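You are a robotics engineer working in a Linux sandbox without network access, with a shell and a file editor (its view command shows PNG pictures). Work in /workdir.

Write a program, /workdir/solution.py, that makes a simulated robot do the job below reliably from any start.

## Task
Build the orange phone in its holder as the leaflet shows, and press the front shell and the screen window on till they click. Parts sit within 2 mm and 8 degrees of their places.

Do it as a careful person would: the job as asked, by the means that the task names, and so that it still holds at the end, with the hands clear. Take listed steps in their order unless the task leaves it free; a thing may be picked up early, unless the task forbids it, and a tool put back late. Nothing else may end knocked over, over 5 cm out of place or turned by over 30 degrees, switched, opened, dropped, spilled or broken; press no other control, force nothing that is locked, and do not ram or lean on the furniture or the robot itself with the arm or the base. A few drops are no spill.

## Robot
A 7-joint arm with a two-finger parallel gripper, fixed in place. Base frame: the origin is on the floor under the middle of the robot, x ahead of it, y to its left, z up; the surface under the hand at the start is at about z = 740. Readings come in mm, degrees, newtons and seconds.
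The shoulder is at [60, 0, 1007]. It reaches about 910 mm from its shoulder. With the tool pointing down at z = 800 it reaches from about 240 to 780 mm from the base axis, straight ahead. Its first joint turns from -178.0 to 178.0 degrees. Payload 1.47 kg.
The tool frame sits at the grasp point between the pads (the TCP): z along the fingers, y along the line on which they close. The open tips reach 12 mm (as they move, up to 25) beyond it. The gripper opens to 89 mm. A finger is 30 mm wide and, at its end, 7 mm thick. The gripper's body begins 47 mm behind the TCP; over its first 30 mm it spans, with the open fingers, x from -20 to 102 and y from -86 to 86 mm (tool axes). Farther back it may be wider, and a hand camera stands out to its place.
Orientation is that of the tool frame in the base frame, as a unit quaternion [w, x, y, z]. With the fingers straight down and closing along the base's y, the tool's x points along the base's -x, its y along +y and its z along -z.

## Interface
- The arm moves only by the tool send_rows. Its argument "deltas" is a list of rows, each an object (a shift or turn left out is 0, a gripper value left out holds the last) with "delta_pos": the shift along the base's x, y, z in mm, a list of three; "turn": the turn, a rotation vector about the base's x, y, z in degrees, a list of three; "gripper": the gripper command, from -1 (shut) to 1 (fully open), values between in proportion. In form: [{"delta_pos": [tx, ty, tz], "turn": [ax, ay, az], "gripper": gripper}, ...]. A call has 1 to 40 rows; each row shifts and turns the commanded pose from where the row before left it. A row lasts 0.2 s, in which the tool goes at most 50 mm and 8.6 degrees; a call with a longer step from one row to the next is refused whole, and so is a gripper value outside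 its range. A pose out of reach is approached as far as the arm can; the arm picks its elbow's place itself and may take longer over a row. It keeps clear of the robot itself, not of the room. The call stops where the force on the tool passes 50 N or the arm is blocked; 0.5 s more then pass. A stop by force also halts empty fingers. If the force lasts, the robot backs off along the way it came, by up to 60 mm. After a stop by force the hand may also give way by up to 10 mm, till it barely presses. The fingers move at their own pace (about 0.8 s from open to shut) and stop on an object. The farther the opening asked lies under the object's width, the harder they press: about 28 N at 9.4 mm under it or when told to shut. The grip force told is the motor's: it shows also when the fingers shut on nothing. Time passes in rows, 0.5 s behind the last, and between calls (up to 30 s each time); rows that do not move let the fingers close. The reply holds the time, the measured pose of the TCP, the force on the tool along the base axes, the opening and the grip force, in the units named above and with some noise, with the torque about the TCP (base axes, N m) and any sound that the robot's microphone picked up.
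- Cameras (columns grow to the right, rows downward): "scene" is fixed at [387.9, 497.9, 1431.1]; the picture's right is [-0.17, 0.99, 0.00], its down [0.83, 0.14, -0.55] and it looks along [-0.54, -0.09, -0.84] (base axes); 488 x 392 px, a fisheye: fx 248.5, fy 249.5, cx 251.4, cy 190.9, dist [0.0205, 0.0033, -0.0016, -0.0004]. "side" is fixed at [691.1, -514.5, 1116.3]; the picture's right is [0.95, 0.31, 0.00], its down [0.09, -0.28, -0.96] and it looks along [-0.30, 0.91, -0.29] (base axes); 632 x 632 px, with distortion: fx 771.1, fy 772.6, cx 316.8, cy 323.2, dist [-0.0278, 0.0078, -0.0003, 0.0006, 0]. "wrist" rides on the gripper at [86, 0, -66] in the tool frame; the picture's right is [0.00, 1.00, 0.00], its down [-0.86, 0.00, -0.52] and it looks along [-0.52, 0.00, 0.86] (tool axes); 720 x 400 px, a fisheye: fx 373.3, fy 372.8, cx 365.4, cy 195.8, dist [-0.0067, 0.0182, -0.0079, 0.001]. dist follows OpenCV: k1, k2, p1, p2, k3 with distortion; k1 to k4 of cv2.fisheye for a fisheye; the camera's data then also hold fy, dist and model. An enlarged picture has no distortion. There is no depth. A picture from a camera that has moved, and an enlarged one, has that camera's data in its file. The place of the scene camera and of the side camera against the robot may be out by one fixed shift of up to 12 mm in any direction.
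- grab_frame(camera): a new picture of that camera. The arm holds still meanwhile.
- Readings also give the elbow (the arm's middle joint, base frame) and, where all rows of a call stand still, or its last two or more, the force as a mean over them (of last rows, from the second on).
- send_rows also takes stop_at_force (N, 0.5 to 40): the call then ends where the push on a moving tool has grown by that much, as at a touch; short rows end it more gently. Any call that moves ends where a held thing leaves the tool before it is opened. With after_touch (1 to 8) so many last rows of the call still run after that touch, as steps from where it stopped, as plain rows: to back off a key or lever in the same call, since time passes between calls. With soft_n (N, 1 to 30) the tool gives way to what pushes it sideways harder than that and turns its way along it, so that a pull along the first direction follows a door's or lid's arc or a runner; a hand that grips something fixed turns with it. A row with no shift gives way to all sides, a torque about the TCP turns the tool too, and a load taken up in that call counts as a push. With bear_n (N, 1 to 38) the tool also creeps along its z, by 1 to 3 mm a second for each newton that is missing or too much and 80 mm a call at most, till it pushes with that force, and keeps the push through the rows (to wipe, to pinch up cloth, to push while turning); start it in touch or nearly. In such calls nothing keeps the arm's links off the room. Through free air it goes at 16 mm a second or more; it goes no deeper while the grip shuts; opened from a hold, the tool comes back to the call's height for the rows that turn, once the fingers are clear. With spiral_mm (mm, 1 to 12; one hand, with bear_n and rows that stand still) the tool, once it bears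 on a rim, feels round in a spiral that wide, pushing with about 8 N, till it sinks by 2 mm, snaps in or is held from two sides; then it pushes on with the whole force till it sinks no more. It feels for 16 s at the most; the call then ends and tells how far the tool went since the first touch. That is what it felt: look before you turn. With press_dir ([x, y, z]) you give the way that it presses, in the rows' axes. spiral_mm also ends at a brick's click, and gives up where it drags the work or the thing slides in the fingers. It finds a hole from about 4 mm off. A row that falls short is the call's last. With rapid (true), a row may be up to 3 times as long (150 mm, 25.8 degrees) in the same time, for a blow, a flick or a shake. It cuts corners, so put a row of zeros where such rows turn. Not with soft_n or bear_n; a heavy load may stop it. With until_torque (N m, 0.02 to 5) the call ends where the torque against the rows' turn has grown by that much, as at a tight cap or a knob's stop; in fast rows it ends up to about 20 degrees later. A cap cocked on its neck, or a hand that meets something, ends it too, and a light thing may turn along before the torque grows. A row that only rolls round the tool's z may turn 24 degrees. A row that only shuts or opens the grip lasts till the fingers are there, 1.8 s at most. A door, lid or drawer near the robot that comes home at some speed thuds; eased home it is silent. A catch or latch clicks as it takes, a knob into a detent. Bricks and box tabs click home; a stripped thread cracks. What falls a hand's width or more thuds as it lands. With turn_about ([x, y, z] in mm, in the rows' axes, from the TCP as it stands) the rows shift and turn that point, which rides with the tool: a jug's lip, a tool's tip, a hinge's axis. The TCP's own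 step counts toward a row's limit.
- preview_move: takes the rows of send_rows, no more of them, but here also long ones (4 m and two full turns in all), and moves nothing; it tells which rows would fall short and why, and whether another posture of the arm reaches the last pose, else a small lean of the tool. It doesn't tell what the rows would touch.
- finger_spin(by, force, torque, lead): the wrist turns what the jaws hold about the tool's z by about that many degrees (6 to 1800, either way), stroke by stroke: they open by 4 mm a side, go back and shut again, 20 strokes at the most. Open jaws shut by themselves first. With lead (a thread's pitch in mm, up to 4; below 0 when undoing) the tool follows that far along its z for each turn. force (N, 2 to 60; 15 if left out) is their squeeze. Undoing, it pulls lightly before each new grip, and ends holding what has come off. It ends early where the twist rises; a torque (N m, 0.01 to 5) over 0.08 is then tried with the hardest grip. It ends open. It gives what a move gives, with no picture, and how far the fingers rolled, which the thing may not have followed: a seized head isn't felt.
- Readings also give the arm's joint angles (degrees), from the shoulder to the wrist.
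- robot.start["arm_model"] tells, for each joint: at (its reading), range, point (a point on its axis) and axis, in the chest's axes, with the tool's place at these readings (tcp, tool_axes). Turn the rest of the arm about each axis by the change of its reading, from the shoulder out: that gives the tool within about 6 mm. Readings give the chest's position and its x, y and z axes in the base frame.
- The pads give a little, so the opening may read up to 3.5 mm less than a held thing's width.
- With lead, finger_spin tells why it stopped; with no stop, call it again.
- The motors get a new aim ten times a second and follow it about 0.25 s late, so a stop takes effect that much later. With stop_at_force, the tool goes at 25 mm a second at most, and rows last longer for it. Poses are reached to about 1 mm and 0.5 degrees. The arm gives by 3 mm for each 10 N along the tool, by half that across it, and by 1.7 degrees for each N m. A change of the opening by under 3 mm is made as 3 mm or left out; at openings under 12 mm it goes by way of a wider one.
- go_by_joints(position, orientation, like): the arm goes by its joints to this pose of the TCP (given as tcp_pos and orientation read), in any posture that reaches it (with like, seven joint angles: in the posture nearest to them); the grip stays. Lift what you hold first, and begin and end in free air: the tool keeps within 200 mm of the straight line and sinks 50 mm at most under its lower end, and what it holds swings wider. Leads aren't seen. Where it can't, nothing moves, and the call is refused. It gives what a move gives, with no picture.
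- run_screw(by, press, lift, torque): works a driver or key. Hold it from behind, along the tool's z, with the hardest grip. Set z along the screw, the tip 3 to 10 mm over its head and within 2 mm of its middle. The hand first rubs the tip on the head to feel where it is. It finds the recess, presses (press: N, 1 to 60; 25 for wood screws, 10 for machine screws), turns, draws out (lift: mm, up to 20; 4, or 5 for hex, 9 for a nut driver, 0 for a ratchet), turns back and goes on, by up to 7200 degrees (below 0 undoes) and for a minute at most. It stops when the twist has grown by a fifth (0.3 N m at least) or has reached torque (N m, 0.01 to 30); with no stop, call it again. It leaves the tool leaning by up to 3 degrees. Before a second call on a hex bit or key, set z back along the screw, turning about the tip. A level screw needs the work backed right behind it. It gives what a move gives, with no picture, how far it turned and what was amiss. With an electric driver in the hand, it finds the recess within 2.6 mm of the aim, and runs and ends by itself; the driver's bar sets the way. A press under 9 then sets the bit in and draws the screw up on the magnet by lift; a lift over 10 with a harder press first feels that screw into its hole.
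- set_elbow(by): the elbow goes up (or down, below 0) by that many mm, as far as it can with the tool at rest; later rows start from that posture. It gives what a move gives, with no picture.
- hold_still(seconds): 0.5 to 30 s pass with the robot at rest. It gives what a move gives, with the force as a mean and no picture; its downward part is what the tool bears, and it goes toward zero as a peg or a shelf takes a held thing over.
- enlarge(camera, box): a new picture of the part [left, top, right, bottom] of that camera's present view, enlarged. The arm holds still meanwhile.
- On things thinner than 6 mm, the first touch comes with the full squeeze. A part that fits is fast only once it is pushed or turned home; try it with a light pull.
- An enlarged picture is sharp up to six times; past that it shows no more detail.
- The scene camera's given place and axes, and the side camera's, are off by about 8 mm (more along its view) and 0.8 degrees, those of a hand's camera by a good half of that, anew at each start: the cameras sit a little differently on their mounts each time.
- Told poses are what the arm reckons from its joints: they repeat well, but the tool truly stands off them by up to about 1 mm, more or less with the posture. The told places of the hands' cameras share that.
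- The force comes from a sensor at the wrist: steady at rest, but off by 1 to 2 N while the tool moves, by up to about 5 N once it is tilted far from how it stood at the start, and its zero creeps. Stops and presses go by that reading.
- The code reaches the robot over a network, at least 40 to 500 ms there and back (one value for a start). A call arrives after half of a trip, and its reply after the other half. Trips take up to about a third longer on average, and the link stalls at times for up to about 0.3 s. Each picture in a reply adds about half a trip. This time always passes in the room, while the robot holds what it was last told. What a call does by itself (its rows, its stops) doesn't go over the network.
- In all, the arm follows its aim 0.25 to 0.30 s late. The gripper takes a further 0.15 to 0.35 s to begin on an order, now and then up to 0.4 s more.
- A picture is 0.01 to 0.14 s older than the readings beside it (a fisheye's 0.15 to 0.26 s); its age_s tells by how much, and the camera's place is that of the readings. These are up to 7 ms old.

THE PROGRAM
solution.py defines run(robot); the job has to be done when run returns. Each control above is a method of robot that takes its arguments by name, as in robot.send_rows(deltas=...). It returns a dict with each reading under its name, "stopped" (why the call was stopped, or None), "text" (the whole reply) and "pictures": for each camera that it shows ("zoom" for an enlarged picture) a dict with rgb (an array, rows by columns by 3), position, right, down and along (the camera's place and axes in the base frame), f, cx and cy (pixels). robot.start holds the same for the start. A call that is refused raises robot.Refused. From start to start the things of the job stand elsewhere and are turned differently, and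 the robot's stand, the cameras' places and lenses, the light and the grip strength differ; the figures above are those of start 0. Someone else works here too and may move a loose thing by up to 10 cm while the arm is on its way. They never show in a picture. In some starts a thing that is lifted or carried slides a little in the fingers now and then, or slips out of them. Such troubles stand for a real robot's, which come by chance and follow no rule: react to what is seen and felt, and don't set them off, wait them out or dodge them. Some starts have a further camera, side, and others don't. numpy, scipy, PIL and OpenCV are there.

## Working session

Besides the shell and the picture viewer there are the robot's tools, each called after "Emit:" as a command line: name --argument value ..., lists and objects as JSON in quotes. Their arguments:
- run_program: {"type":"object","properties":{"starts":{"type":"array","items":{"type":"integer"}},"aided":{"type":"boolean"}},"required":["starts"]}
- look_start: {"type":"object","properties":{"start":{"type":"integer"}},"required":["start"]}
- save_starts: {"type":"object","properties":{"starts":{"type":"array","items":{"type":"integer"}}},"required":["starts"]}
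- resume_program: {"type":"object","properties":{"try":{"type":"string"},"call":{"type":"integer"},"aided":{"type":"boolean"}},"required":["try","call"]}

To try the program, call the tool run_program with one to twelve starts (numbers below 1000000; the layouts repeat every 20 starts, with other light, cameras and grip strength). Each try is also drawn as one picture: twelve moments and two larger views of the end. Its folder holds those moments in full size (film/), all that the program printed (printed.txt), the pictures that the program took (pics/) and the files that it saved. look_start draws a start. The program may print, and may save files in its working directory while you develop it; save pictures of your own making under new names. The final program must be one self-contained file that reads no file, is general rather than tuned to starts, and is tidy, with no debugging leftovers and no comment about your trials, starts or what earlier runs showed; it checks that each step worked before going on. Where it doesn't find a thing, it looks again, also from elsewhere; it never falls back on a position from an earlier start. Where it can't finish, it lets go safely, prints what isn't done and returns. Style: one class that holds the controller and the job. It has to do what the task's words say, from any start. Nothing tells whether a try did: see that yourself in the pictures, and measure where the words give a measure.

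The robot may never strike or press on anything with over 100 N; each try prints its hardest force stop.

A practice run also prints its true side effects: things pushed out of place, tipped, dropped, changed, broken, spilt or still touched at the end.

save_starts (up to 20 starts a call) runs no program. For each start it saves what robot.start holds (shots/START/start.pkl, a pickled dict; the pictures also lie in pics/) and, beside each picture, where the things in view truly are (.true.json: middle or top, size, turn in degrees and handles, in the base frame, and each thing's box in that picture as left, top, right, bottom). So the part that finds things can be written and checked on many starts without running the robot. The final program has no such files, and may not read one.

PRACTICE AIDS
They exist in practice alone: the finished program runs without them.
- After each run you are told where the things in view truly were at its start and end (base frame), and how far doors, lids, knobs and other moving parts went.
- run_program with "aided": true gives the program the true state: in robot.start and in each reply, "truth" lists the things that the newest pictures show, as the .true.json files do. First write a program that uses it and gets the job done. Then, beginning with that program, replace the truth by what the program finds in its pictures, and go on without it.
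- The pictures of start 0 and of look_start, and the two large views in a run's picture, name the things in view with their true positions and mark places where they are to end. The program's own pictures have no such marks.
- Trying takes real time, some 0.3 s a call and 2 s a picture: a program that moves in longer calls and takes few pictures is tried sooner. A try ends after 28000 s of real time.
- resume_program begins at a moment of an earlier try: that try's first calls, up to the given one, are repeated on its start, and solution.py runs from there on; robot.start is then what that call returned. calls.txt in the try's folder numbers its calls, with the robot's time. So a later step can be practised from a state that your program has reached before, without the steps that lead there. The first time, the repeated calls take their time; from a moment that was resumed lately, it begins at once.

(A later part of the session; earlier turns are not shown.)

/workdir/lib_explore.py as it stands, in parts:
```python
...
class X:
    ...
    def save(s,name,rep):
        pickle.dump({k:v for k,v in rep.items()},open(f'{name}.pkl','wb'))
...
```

```bash
cd /workdir; cat > vis.py <<'E'
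import numpy as np, cv2, pickle
from scipy.spatial.transform import Rotation as Rot
from scipy.optimize import least_squares
from scipy.ndimage import gaussian_filter1d
def T(p=(0,0,0),r=(0,0,0)):
    M=np.eye(4); M[:3,:3]=Rot.from_rotvec(r,degrees=True).as_matrix(); M[:3,3]=p; return M
def V(v): return T(v[:3],v[3:6])
def ap(M,P): return P@M[:3,:3].T+M[:3,3]
NOM=np.eye(4); a=np.radians(31.08); NOM[:3,:3]=[[0,-np.cos(a),-np.sin(a)],[1,0,0],[0,-np.sin(a),np.cos(a)]]; NOM[:3,3]=[86,0,-65.5]
def load(f):
    r=pickle.load(open(f,'rb')); p=r['pictures']['zoom']; M=np.eye(4)
    M[:3,:3]=Rot.from_matrix(np.c_[p['right'],p['down'],p['along']]).as_matrix(); M[:3,3]=p['position']
    return dict(img=p['rgb'].astype(np.float32),told=M,cam=M,f=p['f'],c=np.array([p['cx'],p['cy']]),last=r.get('last'))
def proj(v,P,cam=None):
    Q=ap(np.linalg.inv(v['cam'] if cam is None else cam),P); return v['c']+v['f']*Q[...,:2]/Q[...,2:]
DARK=(-1/3,)*3; LIGHT=(1/3,)*3
def outline(x,y,w,h,far,near=None,tone=None,cut=.6,n=None):
    near=far if near is None else near
    if h is None:
        a=np.linspace(0,2*np.pi,n[0]*2 if n else 40,endpoint=False); N=np.c_[np.cos(a),np.sin(a)]; P=N*w/2
    else:
        P=[];N=[]
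        for k,(nx,ny) in enumerate([(0,1),(1,0),(0,-1),(-1,0)]):
            L=w if ny else h; m=n[k%2] if n else 12
            t=np.linspace(-L/2+cut,L/2-cut,m)
            P.append(np.c_[nx*w/2+t*ny,ny*h/2+t*nx]); N.append(np.tile([nx,ny],(m,1)))
        P=np.vstack(P);N=np.vstack(N)
    k=len(P); return np.c_[P+[x,y],N,np.full(k,far),np.full(k,near),np.tile(tone if tone is not None else (0,0,0),(k,1))]
def pts(E,M,v):
    eye=ap(np.linalg.inv(M),v['cam'][:3,3]); near=((eye[:2]-E[:,:2])*E[:,2:4]).sum(1)>0
    return np.c_[E[:,:2],np.where(near,E[:,5],E[:,4])]
def match(E,M,v,reach,hide=None):
    L=pts(E,M,v); u=proj(v,ap(M,L))
    t=proj(v,ap(M,L+np.c_[-E[:,3],E[:,2],0*E[:,0]]*.1))-u; t/=np.linalg.norm(t,axis=1)[:,None]
    n=np.c_[-t[:,1],t[:,0]]; o=proj(v,ap(M,L+np.c_[E[:,2:4],0*E[:,0]]*.1))-u; n*=np.sign((n*o).sum(1))[:,None]
    s=np.arange(-reach-4,reach+4.1,.5); prof=0
    for k in (-3,-1.5,0,1.5,3):
        g=(u[:,None]+n[:,None]*s[None,:,None]+t[:,None]*k).astype(np.float32); prof=prof+cv2.remap(v['img'],g[...,0],g[...,1],cv2.INTER_LINEAR,borderMode=cv2.BORDER_REPLICATE)/5
    d=-gaussian_filter1d(prof,2,axis=1,order=1)*2; tone=E[:,6:9]
    r=np.where(tone.any(1)[:,None],(d*tone[:,None]).sum(2),np.linalg.norm(d,axis=2)/1.7)
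    k=np.argmax((r*np.exp(-.5*(s/reach)**2))[:,8:-8],1)+8; i=np.arange(len(k))
    for _ in range(3): k=np.clip(k+(r[i,k+1]>r[i,k])*1-(r[i,k-1]>r[i,k])*1,1,len(s)-2)
    a,b,c=r[i,k-1],r[i,k],r[i,k+1]; off=s[k]+.25*(a-c)/np.minimum(a-2*b+c,-1e-6)
    ok=(b>1.2)&(b>=a)&(b>=c)&(u>6).all(1)&(u<713).all(1)
    return u+n*off[:,None],n,ok
def solve(x0,build,views,reaches=(12,6,3,2),prior=None):
    """build(x,i)->(E,M,cam)"""
    x=np.array(x0,float)
    for reach in reaches:
        ms=[]
        for i,v in enumerate(views):
            E,M,cam=build(x,i); v['cam']=cam; ms.append(match(E,M,v,reach))
        def res(x):
            out=[]
            for i,v in enumerate(views):
                E,M,cam=build(x,i); v['cam']=cam; q,n,ok=ms[i]
                out.append(((proj(v,ap(M,pts(E,M,v)))-q)*n).sum(1)[ok])
            return np.concatenate(out+([prior(x)] if prior else []))
        s=least_squares(res,x,loss='cauchy',f_scale=max(.5,reach/4),x_scale=1,max_nfev=15); x=s.x
    r=res(x); return x,np.median(abs(r)),len(r)
def draw(v,E,M,scale=1):
    im=(255*(v['img']/255)**.8).astype(np.uint8)[:,:,::-1].copy(); u=proj(v,ap(M,pts(E,M,v)))
    for p in u: cv2.circle(im,(int(p[0]*16),int(p[1]*16)),20,(0,255,0),-1,cv2.LINE_AA,4)
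    return cv2.resize(im,None,fx=scale,fy=scale,interpolation=cv2.INTER_AREA)
E
cat > cal1.py <<'E'
from vis import *
np.set_printoptions(precision=2,suppress=True,linewidth=160)
d='runs/007_start17/'; vs=[load(d+f'cal_{k}.pkl') for k in range(15)]
def holder(g):
    sx,sy,sw,sl,ey,ew,el,h=g
    return np.vstack([outline(a*sx,b*sy,sw,sl,h,0,DARK,1,(5,10)) for a in(-1,1) for b in(-1,1)]+[outline(0,b*ey,ew,el,h,0,DARK,1,(14,5)) for b in(-1,1)])
G=[33.3,48,8,20,72.3,30,8,4]
# independent pose per view, then hand-eye
from scipy.ndimage import minimum_filter
Ms=[]
for v in vs:
    best=None; E=holder(G)
    g=cv2.GaussianBlur(v['img'].mean(2),(0,0),1.5)
    for yaw in np.arange(-50,-39,1.5):
      for dx in np.arange(-12,13,1.5):
        for dy in np.arange(-12,13,1.5):
            M=T((529+dx,192+dy,750),(0,0,yaw)); L=pts(E,M,v); nn=np.c_[E[:,2:4],0*E[:,0]]*1.5
            a=proj(v,ap(M,L+nn)).astype(int).clip(0,719); b=proj(v,ap(M,L-nn)).astype(int).clip(0,719)
            s=(g[a[:,1],a[:,0]]-g[b[:,1],b[:,0]]).sum()
            if best is None or s>best[0]: best=(s,M)
    M0=best[1]; x,e,n=solve(np.zeros(6),lambda x,i:(E,M0@V(x),v['told']),[v],(10,5,3,2)); M=M0@V(x); Ms.append(M)
    print(M[:3,3],Rot.from_matrix(M[:3,:3]).as_euler('zyx',degrees=True),round(e,2),n)
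pickle.dump(Ms,open('Ms.pkl','wb'))
def build(x,i): return holder(x[:8]),Ms[i]@V(x[8+6*i:14+6*i]),vs[i]['told']
x,e,n=solve(np.r_[G,np.zeros(90)],build,vs,(3,2),prior=lambda x:np.array([(x[4]-72.3)*100]))
print(x[:8],e,n)
Ms=[Ms[i]@V(x[8+6*i:14+6*i]) for i in range(15)]
obs=[np.linalg.inv(v['told'])@M for v,M in zip(vs,Ms)]
C=np.array([[a,b,0] for a in(-40,40) for b in(-70,70)],float)
for sel in (range(15),range(10)):
    def res(y,s=sel): return np.concatenate([(ap(vs[i]['told']@V(y[:6])@obs[i],C*1)-ap(Ms[0]@V(y[6:12]),C)).ravel() for i in s])
    y=least_squares(res,np.zeros(12)).x; print(y[:6],(Ms[0]@V(y[6:]))[:3,3]); print(res(y,range(15)).reshape(15,4,3).mean(1).T)
    if len(sel)==15: np.save('he17.npy',y[:6])
E
python3 cal1.py
```

```text
[531.75 195.31 747.25] [-45.3    0.09   0.14] 0.25 196
[531.83 192.19 747.49] [-45.27   0.05  -0.01] 0.55 196
[531.71 195.58 747.15] [-45.28   0.11   0.16] 0.26 196
[535.   195.71 747.2 ] [-45.29  -0.21   0.31] 0.51 196
[534.89 192.53 747.68] [-45.29  -0.46  -0.02] 0.3 196
[535.03 195.53 747.12] [-45.31  -0.2    0.3 ] 0.51 196
[531.85 195.11 747.34] [-45.26  -0.03   0.28] 0.38 137
[531.79 195.67 747.06] [-45.31   0.34   0.28] 0.23 196
[531.71 195.54 747.03] [-45.27   0.    -0.05] 0.22 196
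[531.66 195.84 747.47] [-45.29   0.26  -0.01] 0.26 196
[532.06 195.81 747.51] [-45.21   0.11   0.23] 0.34 196
[532.7  196.34 747.67] [-45.13   0.32   0.01] 0.39 196
[530.96 194.95 747.24] [-45.34  -0.09  -0.16] 0.46 196
[535.42 194.94 747.67] [-45.16  -0.05   0.45] 0.38 196
[531.39 193.17 747.53] [-45.17  -0.14  -0.39] 0.39 196
[33.36 47.94  7.92 19.9  72.3  29.91  7.94  3.28] 0.05058418272992453 2882
[ 1.32  1.71 -1.95  0.18  0.28 -0.09] [533.37 193.99 750.2 ]
[[-0.05 -0.07 -0.1   0.17 -0.07  0.19 -0.07 -0.11  0.06  0.14 -0.04  0.11 -0.22 -0.19  0.25]
 [-0.2  -0.11  0.06  0.07  0.08 -0.09 -0.26  0.07  0.14  0.32 -0.09 -0.03 -0.07 -0.01  0.13]
 [-0.05  0.31 -0.14  0.01  0.31 -0.07 -0.1  -0.28 -0.05 -0.1   0.06  0.09 -0.21  0.16  0.05]]
[  1.31 -16.07  27.35   0.16   0.29  -0.1 ] [533.49 194.02 715.93]
[[ -0.02  -0.    -0.06   0.1   -0.11   0.16  -0.1   -0.13   0.06   0.12   6.18  12.49  -6.65   9.79  -9.93]
 [ -0.19   0.01   0.04   0.1    0.14  -0.13  -0.3   -0.     0.09   0.24   6.14  11.84  -6.16 -10.42  10.5 ]
 [ -0.03   0.33  -0.13   0.02   0.33  -0.05  -0.1   -0.26  -0.03  -0.08   1.26   4.77   0.94   3.38   3.28]]
```

```bash
cd /workdir; python3 - <<'E'
import pickle,numpy as np,cv2
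d='runs/007_start17/'
def g(n,s=500):
    im=pickle.load(open(d+f'{n}.pkl','rb'))['pictures']['zoom']['rgb'][:,:,::-1]
    im=cv2.resize(im,(s,s),interpolation=cv2.INTER_AREA); cv2.putText(im,n,(5,20),0,.7,(0,255,255),2); return im
a=[g(n) for n in ['board1_a','board2_a','number_a','call_a','window_a','screen_a']]
cv2.imwrite('v/a.png',np.vstack([np.hstack(a[:3]),np.hstack(a[3:])]))
E
```

```text
(no output)
```

View /workdir/v/a.png

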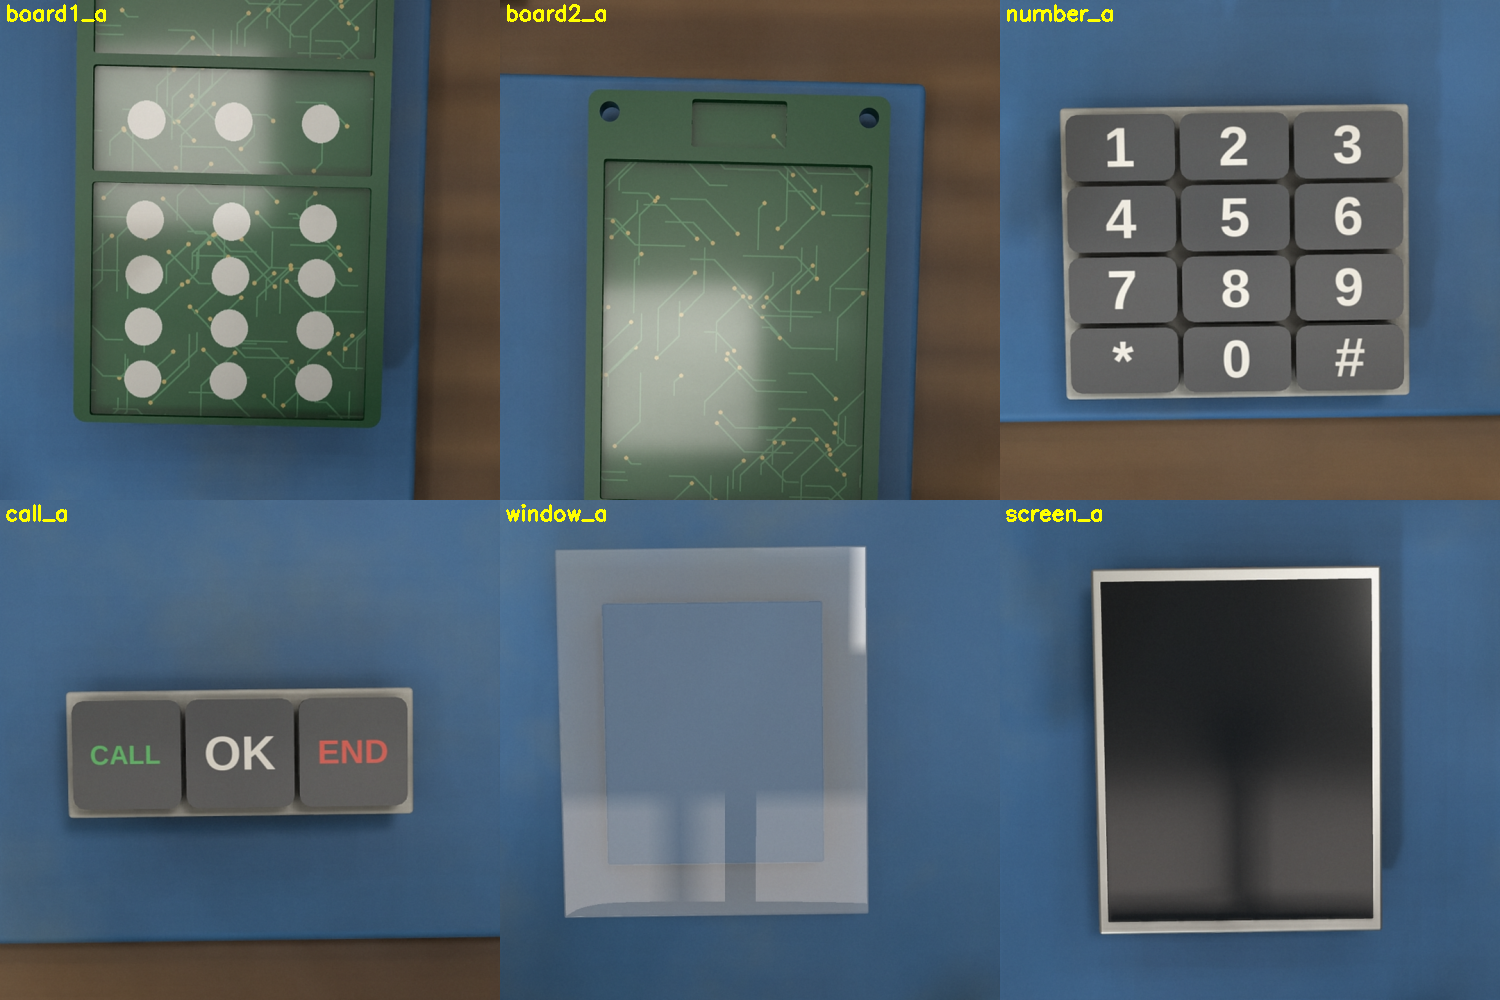

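```bash
cd /workdir; cat > geo.py <<'E'
from vis import *
import sys
np.set_printoptions(precision=2,suppress=True,linewidth=160)
he17=V(np.load('he17.npy'))
def holder(): return np.vstack([outline(a*33.3,b*48,7.92,19.9,3.3,0,DARK,1,(5,10)) for a in(-1,1) for b in(-1,1)]+[outline(0,b*72.3,29.9,7.92,3.3,0,DARK,1,(14,5)) for b in(-1,1)])
def coarse(E,M0,v,span=6,step=.5,yaws=(-1.5,0,1.5)):
    g=cv2.GaussianBlur(v['img'],(0,0),2); best=(-1e9,None)
    for yaw in yaws:
        M1=M0@T(r=(0,0,yaw)); L=pts(E,M1,v); nn=np.c_[E[:,2:4],0*E[:,0]]*.4
        D=np.array([[a,b,0] for a in np.arange(-span,span+.1,step) for b in np.arange(-span,span+.1,step)])
        a=proj(v,ap(M1,L+nn+D[:,None])).astype(int).clip(0,719); b=proj(v,ap(M1,L-nn+D[:,None])).astype(int).clip(0,719)
        d=g[b[...,1],b[...,0]]-g[a[...,1],a[...,0]]
        s=np.tanh(np.where(E[:,6:9].any(1),(d*E[:,6:9]).sum(2),np.linalg.norm(d,axis=2)/1.7)/30).sum(1)
        k=s.argmax()
        if s[k]>best[0]: best=(s[k],M1@T(D[k]))
    return best[1]
def cal5():
    fs=['runs/004_start5/z_holder.pkl','runs/005_start5/o_holder.pkl','runs/005_start5/o_holder2.pkl','runs/006_start5/f_0.3.pkl','runs/006_start5/f_-0.5.pkl']
    vs=[load(f) for f in fs]; E=holder(); Ms=[]
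    for v in vs:
        M0=coarse(E,T((468,-138,750),(0,0,-90.5)),v,12,.7); x,e,n=solve(np.zeros(6),lambda x,i:(E,M0@V(x),v['told']),[v],(12,6,3,2)); Ms.append(M0@V(x)); print(Ms[-1][:3,3],e,n)
    obs=[np.linalg.inv(v['told'])@M for v,M in zip(vs,Ms)]; C=np.array([[a,b,0] for a in(-40,40) for b in(-70,70)],float)
    res=lambda y: np.r_[np.concatenate([(ap(vs[i]['told']@V(y[:6])@obs[i],C)-ap(Ms[0]@V(y[6:12]),C)).ravel() for i in range(len(vs))]),(Ms[0]@V(y[6:12]))[2,3]-750.6]
    y=least_squares(res,np.zeros(12)).x; print(y[:6],(Ms[0]@V(y[6:]))[:3,3],abs(res(y)).max()); np.save('he5.npy',y[:6])
def fitgeo(name,model,G,fixed,obs,reaches=(8,4,3,2)):
    keys=[k for k in G if k not in fixed]; vs=[];Ms=[]
    for f,pose in obs:
        v=load(f); v['cam']=v['base']=v['told']@(he17 if '17' in f else V(np.load('he5.npy'))); E=model(G)
        M0=coarse(E,T(pose[:3],(0,0,pose[3])),v)
        x,e,n=solve(np.zeros(6),lambda x,i:(E,M0@V(x),v['base']),[v],(10,5,3),prior=lambda x:x*[0,0,3,10,10,0]); vs.append(v); Ms.append(M0@V(x))
    K=len(keys)
    def gg(x): return {**G,**dict(zip(keys,x[:K]))}
    def build(x,i): return model(gg(x)),Ms[i]@V(x[K+6*i:K+6*i+6]),vs[i]['base']
    x0=np.r_[[G[k] for k in keys],np.zeros(6*len(vs))]
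    def prior(x):
        o=[(x[:K]-x0[:K])*.3]
        for i in range(len(vs)):
            M=build(x,i)[1] if False else Ms[i]@V(x[K+6*i:K+6*i+6]); o.append([(M[2,3]-obs[i][1][2])*2,M[2,0]*800,M[2,1]*800])
        return np.concatenate(o)
    x,e,n=solve(x0,build,vs,reaches,prior); g=gg(x)
    print(name,' '.join('%s=%.2f'%kv for kv in g.items()),'err %.2f n %d'%(e,n))
    print('   z',[round(build(x,i)[1][2,3],2) for i in range(len(vs))], 'xy',[build(x,i)[1][:2,3].round(1).tolist() for i in range(len(vs))])
    ims=[draw(vs[i],*build(x,i)[:2]) for i in range(len(vs))]; cv2.imwrite(f'v/g_{name}.png',np.hstack(ims)); return g
A='runs/007_start17/'; B='runs/004_start5/'; C='runs/005_start5/'
NB=(0,0,-1); OR=(.5,0,-.5)
def housing(g):
    E=[]
    for k in ('cell','vib','cam','jack','led1','led2','chg','aer'): E.append(outline(g[k+'x'],g[k+'y'],g[k+'w'],g[k+'h'],g['deck'],None,NB,.8))
    for k in ('ring','mic'): E.append(outline(g[k+'x'],g[k+'y'],g[k+'w'],None,g['deck'],None,NB))
    E.append(outline(0,0,g['iw'],g['ih'],g['deck'],g['rim'],(-.5,0,.5),9,(14,30)))
    E.append(outline(0,0,58,136,g['rim'],0,OR,6,(20,40)))
    return np.vstack(E)
if __name__=='__main__':
    if 'cal' in sys.argv: cal5()
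    G=dict(deck=4.5,rim=6.5,iw=53.6,ih=131.6)
    for k,(x,y,w,h) in dict(cell=(0,-14,38.6,56.6),vib=(16,27,8.6,16.6),cam=(1.5,47.3,10.6,10.6),jack=(-19.5,48,8.6,13.6),led1=(-11,60,9.6,9.6),led2=(11,60,9.6,9.6),chg=(-7,-60.3,13.6,8.6),aer=(0,-49,44.6,8.6),ring=(-12,28,20.6,0),mic=(11,-60.4,8.6,0)).items():
        G.update({k+'x':x,k+'y':y,k+'w':w}); 
        if h: G[k+'h']=h
    p17=(424,383,746.2,-45); p5=(516,71,746.5,-92)
    fitgeo('housing',housing,G,(),[(A+'hous1_a.pkl',p17),(A+'hous2_a.pkl',p17),(B+'zz_hous_1.pkl',p5),(B+'z_hous.pkl',p5),(C+'o_hous.pkl',p5),(C+'o_hous2.pkl',p5)])
E
time python3 geo.py cal
```

```text
[ 459.18 -144.61  752.57] 0.12555556706238824 186
[ 459.6  -144.87  748.48] 0.17857069576103593 196
[ 460.15 -143.36  749.14] 0.1489228236060957 92
[ 468.08 -144.25  750.51] 0.09419861347344796 158
[ 468.04 -144.46  750.36] 0.10348666634628895 188
[ 3.01  3.33  1.84 -0.27  0.48 -0.46] [ 463.79 -140.01  750.94] 0.663894921184351
housing deck=4.06 rim=6.14 iw=54.36 ih=132.33 cellx=-0.01 celly=-13.98 cellw=38.71 cellh=56.75 vibx=15.98 viby=27.02 vibw=8.71 vibh=16.70 camx=1.99 camy=47.01 camw=10.69 camh=10.70 jackx=-18.99 jacky=47.51 jackw=8.71 jackh=13.70 led1x=-10.99 led1y=59.98 led1w=9.71 led1h=9.67 led2x=10.99 led2y=59.98 led2w=9.71 led2h=9.67 chgx=-7.00 chgy=-60.28 chgw=13.71 chgh=8.65 aerx=-0.01 aery=-48.99 aerw=44.68 aerh=8.71 ringx=-12.00 ringy=28.02 ringw=20.62 micx=10.99 micy=-60.28 micw=8.64 err 0.10 n 2244
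   z [np.float64(745.85), np.float64(745.63), np.float64(746.05), np.float64(745.99), np.float64(746.05), np.float64(746.08)] xy [[423.9, 382.5], [423.8, 382.7], [515.7, 70.9], [516.0, 71.5], [515.8, 70.7], [515.8, 70.9]]
real	0m38.910s
user	0m41.397s
sys	0m0.732s
```

```bash
cd /workdir; cat > geo2.py <<'E'
from geo import *
import sys
def P17(x,y,z=753,a=-47): return (x,y,z-.2,a)
def P5(x,y,z=753,a=-91): return (x,y,z,a)
def o(n,p17,p5,ab='ab',extra=()): return [(A+f'{n}_{k}.pkl',p17) for k in ab]+([(C+f'o_{n}.pkl',p5)] if p5 else [])+list(extra)
def body(g,tone=None,cut=.9): return outline(0,0,g['w'],g.get('h'),g['t'],0,tone,cut)
def decal(g,tone,cut=.4): return outline(0,0,g['dw'],g.get('dh'),g['dz'],None,tone,cut)
J={}
J['mic']=(lambda g:np.vstack([body(g,OR),decal(g,(0,1,0))]),dict(w=8,t=6,dw=4.6,dz=6),('w',),o('mic',P17(514,8),P5(303,-256)))
J['ear']=(lambda g:np.vstack([body(g,OR),decal(g,DARK)]),dict(w=15,h=7,t=4,dw=11,dh=3.6,dz=4),('w',),o('ear',P17(554,-35),P5(302,-316)))
J['led']=(lambda g:np.vstack([body(g,OR),decal(g,NB)]),dict(w=9,h=9,t=5,dw=6.4,dz=5.5),('w',),o('led',P17(550,43),P5(353,-256)))
J['vib']=(lambda g:np.vstack([body(g,(-1,0,.3)),decal(g,(1,0,0))]),dict(w=8,h=16,t=6,dw=5,dh=7,dz=6),('h',),o('vib',P17(587,77),P5(403,-257)))
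J['cam']=(lambda g:np.vstack([body(g,NB),decal(g,(1,0,0))]),dict(w=10,h=10,t=6,dw=7,dh=7,dz=6),('w',),o('cam',P17(628,33),P5(402,-317)))
J['chg']=(lambda g:np.vstack([body(g,(1,0,0))]+[outline(a*g['dx'],0,g['dw'],g['dh'],g['dz'],None,DARK,.3,(4,6)) for a in(-1,1)]),dict(w=13,h=8,t=6,dx=3,dw=1.5,dh=3,dz=6),('w',),o('chg',P17(630,-47),P5(350,-376)))
J['jack']=(lambda g:np.vstack([body(g,(0,.5,-.5)),decal(g,(1,0,0))]),dict(w=8,h=13,t=6,dw=2,dh=9,dz=6),('h',),o('jack',P17(666,-14),P5(398,-377)))
J['aerial']=(lambda g:np.vstack([body(g,OR)]+[outline(0,a*g['dy'],g['dw'],g['dh'],g['dz'],None,(.3,-1,0),.3,(12,2)) for a in(-1,1)]),dict(w=44,h=8,t=6,dy=2,dw=36,dh=1.2,dz=6),('w',),o('aerial',P17(644,97),P5(459,-281)))
J['ringer']=(lambda g:np.vstack([body(g,NB),outline(0,0,g['dw'],None,g['dz'],g['t'],LIGHT)]),dict(w=20,t=4.8,dw=16,dz=6),('w',),o('ringer',P17(724,128),P5(538,-314),'a',[(B+'z_board.pkl',P5(538,-314))]))
J['cell']=(lambda g:np.vstack([body(g,(1,0,0))]+[outline(g['px']+g['pd']*k,g['py'],g['pw'],g['ph'],g['t'],None,OR,.4,(4,4)) for k in(-1,0,1)]+[outline(0,g['by']+50,36,100,g['t'],None,(-1,0,0),1)[24:36]]),dict(w=38,h=56,t=6,px=-7,pd=5,py=26.4,pw=3,ph=3,by=11.5),('w',),o('cell',P17(681,169),P5(535,-254),'a',[(B+'z_board.pkl',P5(535,-254))]))
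J['screen']=(lambda g:np.vstack([outline(0,0,g['w'],g['h'],g['t'],None,(1,0,0)),outline(0,g['dy'],g['dw'],g['dh'],g['t'],None,DARK)]),dict(w=44,h=56,t=4,dw=41.5,dh=52.5,dy=0),('w','t'),[(A+'screen_a.pkl',P17(334,293,a=-45)),(C+'o_scr.pkl',P5(390,76,a=-92)),(B+'z_win.pkl',P5(390,76,a=-92))])
J['window']=(lambda g:body(g,(1,0,0)),dict(w=46.5,h=55.5,t=1),(),[(A+'window_a.pkl',P17(399,227,a=-45)),(C+'o_win.pkl',P5(386,-16,a=-92))])
def keys(g,rows): return np.vstack([body(g,(1,0,0)),outline(0,0,g['kw'],g['kh'],g['kz'],g['t'],DARK,2.5)])
J['number']=(lambda g:keys(g,4),dict(w=44,h=37,t=1.5,kw=41.5,kh=34.5,kz=7),('w',),[(A+'number_a.pkl',P17(280,239,a=-45)),(C+'o_num.pkl',P5(313,80,a=-92)),(B+'z_win.pkl',P5(313,80,a=-92))])
J['call']=(lambda g:keys(g,1),dict(w=44,h=16,t=1.5,kw=41.5,kh=13.5,kz=7),('w',),[(A+'call_a.pkl',P17(347,176,a=-45)),(C+'o_call.pkl',P5(312,-13,a=-92))])
for n in (sys.argv[1:] or J):
    try: fitgeo(n,*J[n])
    except Exception as e: print(n,'failed',e)
E
time python3 geo2.py
```

```text
mic w=8.00 t=5.49 dw=4.46 dz=5.59 err 0.06 n 252
   z [np.float64(754.23), np.float64(753.74), np.float64(754.49)] xy [[513.4, 8.6], [513.8, 8.5], [302.8, -255.9]]
ear w=15.00 h=7.04 t=3.57 dw=11.06 dh=3.59 dz=3.82 err 0.14 n 219
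   z [np.float64(753.22), np.float64(752.8), np.float64(753.74)] xy [[554.6, -35.2], [557.0, -40.9], [302.7, -315.8]]
led w=9.00 h=9.02 t=5.09 dw=6.58 dz=5.67 err 0.13 n 255
   z [np.float64(752.99), np.float64(745.81), np.float64(753.83)] xy [[550.2, 42.8], [542.2, 44.0], [352.6, -256.7]]
vib w=8.05 h=16.00 t=5.41 dw=4.96 dh=6.94 dz=5.78 err 0.18 n 302
   z [np.float64(753.42), np.float64(753.05), np.float64(754.03)] xy [[587.1, 76.6], [587.2, 76.6], [403.1, -256.9]]
cam w=10.00 h=10.02 t=5.46 dw=7.03 dh=7.02 dz=5.80 err 0.16 n 302
   z [np.float64(753.19), np.float64(752.07), np.float64(754.2)] xy [[627.9, 32.9], [626.9, 33.2], [402.1, -317.0]]
chg w=13.00 h=7.95 t=5.88 dx=3.17 dw=1.53 dh=3.22 dz=6.06 err 0.25 n 250
   z [np.float64(743.84), np.float64(745.21), np.float64(751.41)] xy [[630.5, -46.6], [625.1, -49.5], [353.5, -376.4]]
jack w=7.98 h=13.00 t=5.39 dw=1.93 dh=8.90 dz=5.77 err 0.13 n 297
   z [np.float64(752.96), np.float64(752.61), np.float64(754.16)] xy [[665.7, -13.8], [665.5, -14.0], [397.3, -377.3]]
aerial w=44.00 h=8.00 t=5.57 dy=2.00 dw=36.19 dh=1.32 dz=5.81 err 0.09 n 327
   z [np.float64(752.51), np.float64(752.38), np.float64(753.75)] xy [[644.2, 97.3], [643.8, 97.6], [459.2, -281.5]]
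ringer w=20.00 t=4.58 dw=15.01 dz=6.27 err 0.25 n 247
   z [np.float64(752.8), np.float64(752.46), np.float64(753.0)] xy [[724.6, 128.2], [539.9, -314.4], [538.0, -313.7]]
cell w=38.00 h=55.63 t=5.86 px=-7.02 pd=5.02 py=26.24 pw=3.09 ph=3.11 by=11.36 err 0.09 n 329
   z [np.float64(752.35), np.float64(753.54), np.float64(752.43)] xy [[680.7, 169.5], [535.5, -254.4], [534.5, -253.5]]
screen w=44.00 h=56.32 t=4.00 dw=41.62 dh=52.63 dy=0.18 err 0.19 n 300
   z [np.float64(750.53), np.float64(752.23), np.float64(750.53)] xy [[334.6, 293.4], [390.7, 76.6], [390.2, 76.5]]
window w=46.82 h=55.93 t=0.82 err 0.09 n 105
   z [np.float64(752.77), np.float64(753.79)] xy [[399.7, 228.3], [386.4, -15.3]]
number w=44.00 h=37.01 t=2.92 kw=41.53 kh=34.52 kz=7.09 err 0.16 n 284
   z [np.float64(752.35), np.float64(753.27), np.float64(752.58)] xy [[280.3, 239.0], [313.5, 79.6], [312.8, 79.3]]
call w=44.00 h=15.93 t=3.47 kw=41.85 kh=14.00 kz=7.03 err 0.15 n 188
   z [np.float64(751.47), np.float64(752.91)] xy [[347.6, 176.5], [313.2, -12.7]]
real	0m22.286s
user	0m21.739s
sys	0m0.556s
```

```bash
cd /workdir; ls; ls runs; cat lib_explore.py; cat vis.py
```

```text
Ms.pkl
cal1.py
geo.py
geo2.py
he17.npy
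he5.npy
lib_explore.py
meas.py
mos.py
mos2.py
pics
runs
shots
solution.py
start0
tab.py
tab2.py
v
vis.py
002_start5
003_start5
004_start5
005_start5
006_start5
007_start17
008_start17
009_start17
import numpy as np, cv2, pickle
from scipy.spatial.transform import Rotation as Rot
def q2R(q): return Rot.from_quat([q[1],q[2],q[3],q[0]]).as_matrix()
DOWN=np.diag([-1.,1,-1])
def Rz(a): return Rot.from_euler('z',a,degrees=True).as_matrix()
def Ry(a): return Rot.from_euler('y',a,degrees=True).as_matrix()
class X:
    def __init__(s,robot):
        s.r=robot; s.last=robot.start; s.p=np.array(robot.start['tcp_pos'],float); s.R=q2R(robot.start['orientation']); s.n=0
    def go(s,p,R=None,grip=None,step=40,**k):
        R=s.R if R is None else R
        d=np.array(p,float)-s.p; rv=np.degrees(Rot.from_matrix(R@s.R.T).as_rotvec())
        n=int(max(1,np.ceil(np.linalg.norm(d)/step),np.ceil(np.linalg.norm(rv)/8)))
        row={'delta_pos':(d/n).tolist(),'turn':(rv/n).tolist()}
        if grip is not None: row['gripper']=grip
        s.last=s.r.send_rows(deltas=[row]*n,**k); s.p=np.array(p,float); s.R=R
        if np.linalg.norm(s.p-s.last['tcp_pos'])>3: print('short',p,s.last['text']); s.p=np.array(s.last['tcp_pos']); s.R=q2R(s.last['orientation'])
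        return s.last
    def save(s,name,rep):
        pickle.dump({k:v for k,v in rep.items()},open(f'{name}.pkl','wb'))
def proj(p,P):
    d=np.atleast_2d(P)-p['position']; x=d@p['right']; y=d@p['down']; z=d@p['along']
    if p.get('model')=='fisheye':
        r=np.hypot(x,y); t=np.arctan2(r,z); k=p['dist']; td=t*(1+k[0]*t**2+k[1]*t**4+k[2]*t**6+k[3]*t**8); s=td/np.maximum(r,1e-9)
        return np.c_[p['cx']+p['f']*x*s,p['cy']+p['fy']*y*s]
    return np.c_[p['cx']+p['f']*x/z,p['cy']+p['f']*y/z]
CAMP=np.array([86,0,-66.]); 
def nadir(yaw): return Rz(yaw)@Ry(31)@DOWN

def shot(x,name,P,half):
    w=x.r.grab_frame(camera='wrist')['pictures']['wrist']
    P=np.array(P,float); c=proj(w,P)[0]; h=half/np.linalg.norm(P-w['position'])*w['f']
    box=[max(0,c[0]-h),max(0,c[1]-h),min(720,c[0]+h),min(400,c[1]+h)]
    r=x.r.enlarge(camera='wrist',box=[float(b) for b in box]); x.save(name,r); return r
def att(yaw,tilt): return Rz(yaw+180)@Ry(tilt)@DOWN   # camera on the side that yaw points to, fingers lean that way
CAMR=np.array([[0,-.8564,-.5163],[1,0,0],[0,-.5163,.8564]])
def zoom(x,name,P,half):
    w=dict(x.r.start['pictures']['wrist']); R=x.R@CAMR
    w.update(position=x.p+x.R@CAMP,right=R[:,0],down=R[:,1],along=R[:,2])
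    P=np.array(P,float); c=proj(w,P)[0]; h=max(55,half/np.linalg.norm(P-w['position'])*w['f'])
    box=[max(0,c[0]-h),max(0,c[1]-h),min(720,c[0]+h),min(400,c[1]+h)]
    r=x.r.enlarge(camera='wrist',box=[float(b) for b in box]); r['last']={k:v for k,v in x.last.items() if k!='pictures'}; x.save(name,r); return r
def aim(x,P,R,dist,off=5):
    look=R@CAMR@np.array([0,-np.sin(np.radians(off)),np.cos(np.radians(off))])
    x.go(np.array(P)-look*dist-R@CAMP,R); x.last=x.r.send_rows(deltas=[{}])
import numpy as np, cv2, pickle
from scipy.spatial.transform import Rotation as Rot
from scipy.optimize import least_squares
from scipy.ndimage import gaussian_filter1d
def T(p=(0,0,0),r=(0,0,0)):
    M=np.eye(4); M[:3,:3]=Rot.from_rotvec(r,degrees=True).as_matrix(); M[:3,3]=p; return M
def V(v): return T(v[:3],v[3:6])
def ap(M,P): return P@M[:3,:3].T+M[:3,3]
NOM=np.eye(4); a=np.radians(31.08); NOM[:3,:3]=[[0,-np.cos(a),-np.sin(a)],[1,0,0],[0,-np.sin(a),np.cos(a)]]; NOM[:3,3]=[86,0,-65.5]
def load(f):
    r=pickle.load(open(f,'rb')); p=r['pictures']['zoom']; M=np.eye(4)
    M[:3,:3]=Rot.from_matrix(np.c_[p['right'],p['down'],p['along']]).as_matrix(); M[:3,3]=p['position']
    return dict(img=p['rgb'].astype(np.float32),told=M,cam=M,f=p['f'],c=np.array([p['cx'],p['cy']]),last=r.get('last'))
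def proj(v,P,cam=None):
    Q=ap(np.linalg.inv(v['cam'] if cam is None else cam),P); return v['c']+v['f']*Q[...,:2]/Q[...,2:]
DARK=(-1/3,)*3; LIGHT=(1/3,)*3
def outline(x,y,w,h,far,near=None,tone=None,cut=.6,n=None):
    near=far if near is None else near
    if h is None:
        a=np.linspace(0,2*np.pi,n[0]*2 if n else 40,endpoint=False); N=np.c_[np.cos(a),np.sin(a)]; P=N*w/2
    else:
        P=[];N=[]
        for k,(nx,ny) in enumerate([(0,1),(1,0),(0,-1),(-1,0)]):
            L=w if ny else h; m=n[k%2] if n else 12
            t=np.linspace(-L/2+cut,L/2-cut,m)
            P.append(np.c_[nx*w/2+t*ny,ny*h/2+t*nx]); N.append(np.tile([nx,ny],(m,1)))
        P=np.vstack(P);N=np.vstack(N)
    k=len(P); return np.c_[P+[x,y],N,np.full(k,far),np.full(k,near),np.tile(tone if tone is not None else (0,0,0),(k,1))]
def pts(E,M,v):
    eye=ap(np.linalg.inv(M),v['cam'][:3,3]); near=((eye[:2]-E[:,:2])*E[:,2:4]).sum(1)>0
    return np.c_[E[:,:2],np.where(near,E[:,5],E[:,4])]
def match(E,M,v,reach,hide=None):
    L=pts(E,M,v); u=proj(v,ap(M,L))
    t=proj(v,ap(M,L+np.c_[-E[:,3],E[:,2],0*E[:,0]]*.1))-u; t/=np.linalg.norm(t,axis=1)[:,None]
    n=np.c_[-t[:,1],t[:,0]]; o=proj(v,ap(M,L+np.c_[E[:,2:4],0*E[:,0]]*.1))-u; n*=np.sign((n*o).sum(1))[:,None]
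    s=np.arange(-reach-4,reach+4.1,.5); prof=0
    for k in (-3,-1.5,0,1.5,3):
        g=(u[:,None]+n[:,None]*s[None,:,None]+t[:,None]*k).astype(np.float32); prof=prof+cv2.remap(v['img'],g[...,0],g[...,1],cv2.INTER_LINEAR,borderMode=cv2.BORDER_REPLICATE)/5
    d=-gaussian_filter1d(prof,2,axis=1,order=1)*2; tone=E[:,6:9]
    r=np.where(tone.any(1)[:,None],(d*tone[:,None]).sum(2),np.linalg.norm(d,axis=2)/1.7)
    k=np.argmax((r*np.exp(-.5*(s/reach)**2))[:,8:-8],1)+8; i=np.arange(len(k))
    for _ in range(3): k=np.clip(k+(r[i,k+1]>r[i,k])*1-(r[i,k-1]>r[i,k])*1,1,len(s)-2)
    a,b,c=r[i,k-1],r[i,k],r[i,k+1]; off=s[k]+.25*(a-c)/np.minimum(a-2*b+c,-1e-6)
    ok=(b>1.2)&(b>=a)&(b>=c)&(u>6).all(1)&(u<713).all(1)
    return u+n*off[:,None],n,ok
def solve(x0,build,views,reaches=(12,6,3,2),prior=None):
    """build(x,i)->(E,M,cam)"""
    x=np.array(x0,float)
    for reach in reaches:
        ms=[]
        for i,v in enumerate(views):
            E,M,cam=build(x,i); v['cam']=cam; ms.append(match(E,M,v,reach))
        def res(x):
            out=[]
            for i,v in enumerate(views):
                E,M,cam=build(x,i); v['cam']=cam; q,n,ok=ms[i]
                out.append(((proj(v,ap(M,pts(E,M,v)))-q)*n).sum(1)[ok])
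            return np.concatenate(out+([prior(x)] if prior else []))
        s=least_squares(res,x,loss='cauchy',f_scale=max(.5,reach/4),x_scale=1,max_nfev=15); x=s.x
    r=res(x); return x,np.median(abs(r)),len(r)
def draw(v,E,M,scale=1):
    im=(255*(v['img']/255)**.8).astype(np.uint8)[:,:,::-1].copy(); u=proj(v,ap(M,pts(E,M,v)))
    for p in u: cv2.circle(im,(int(p[0]*16),int(p[1]*16)),20,(0,255,0),-1,cv2.LINE_AA,4)
    return cv2.resize(im,None,fx=scale,fy=scale,interpolation=cv2.INTER_AREA)
```

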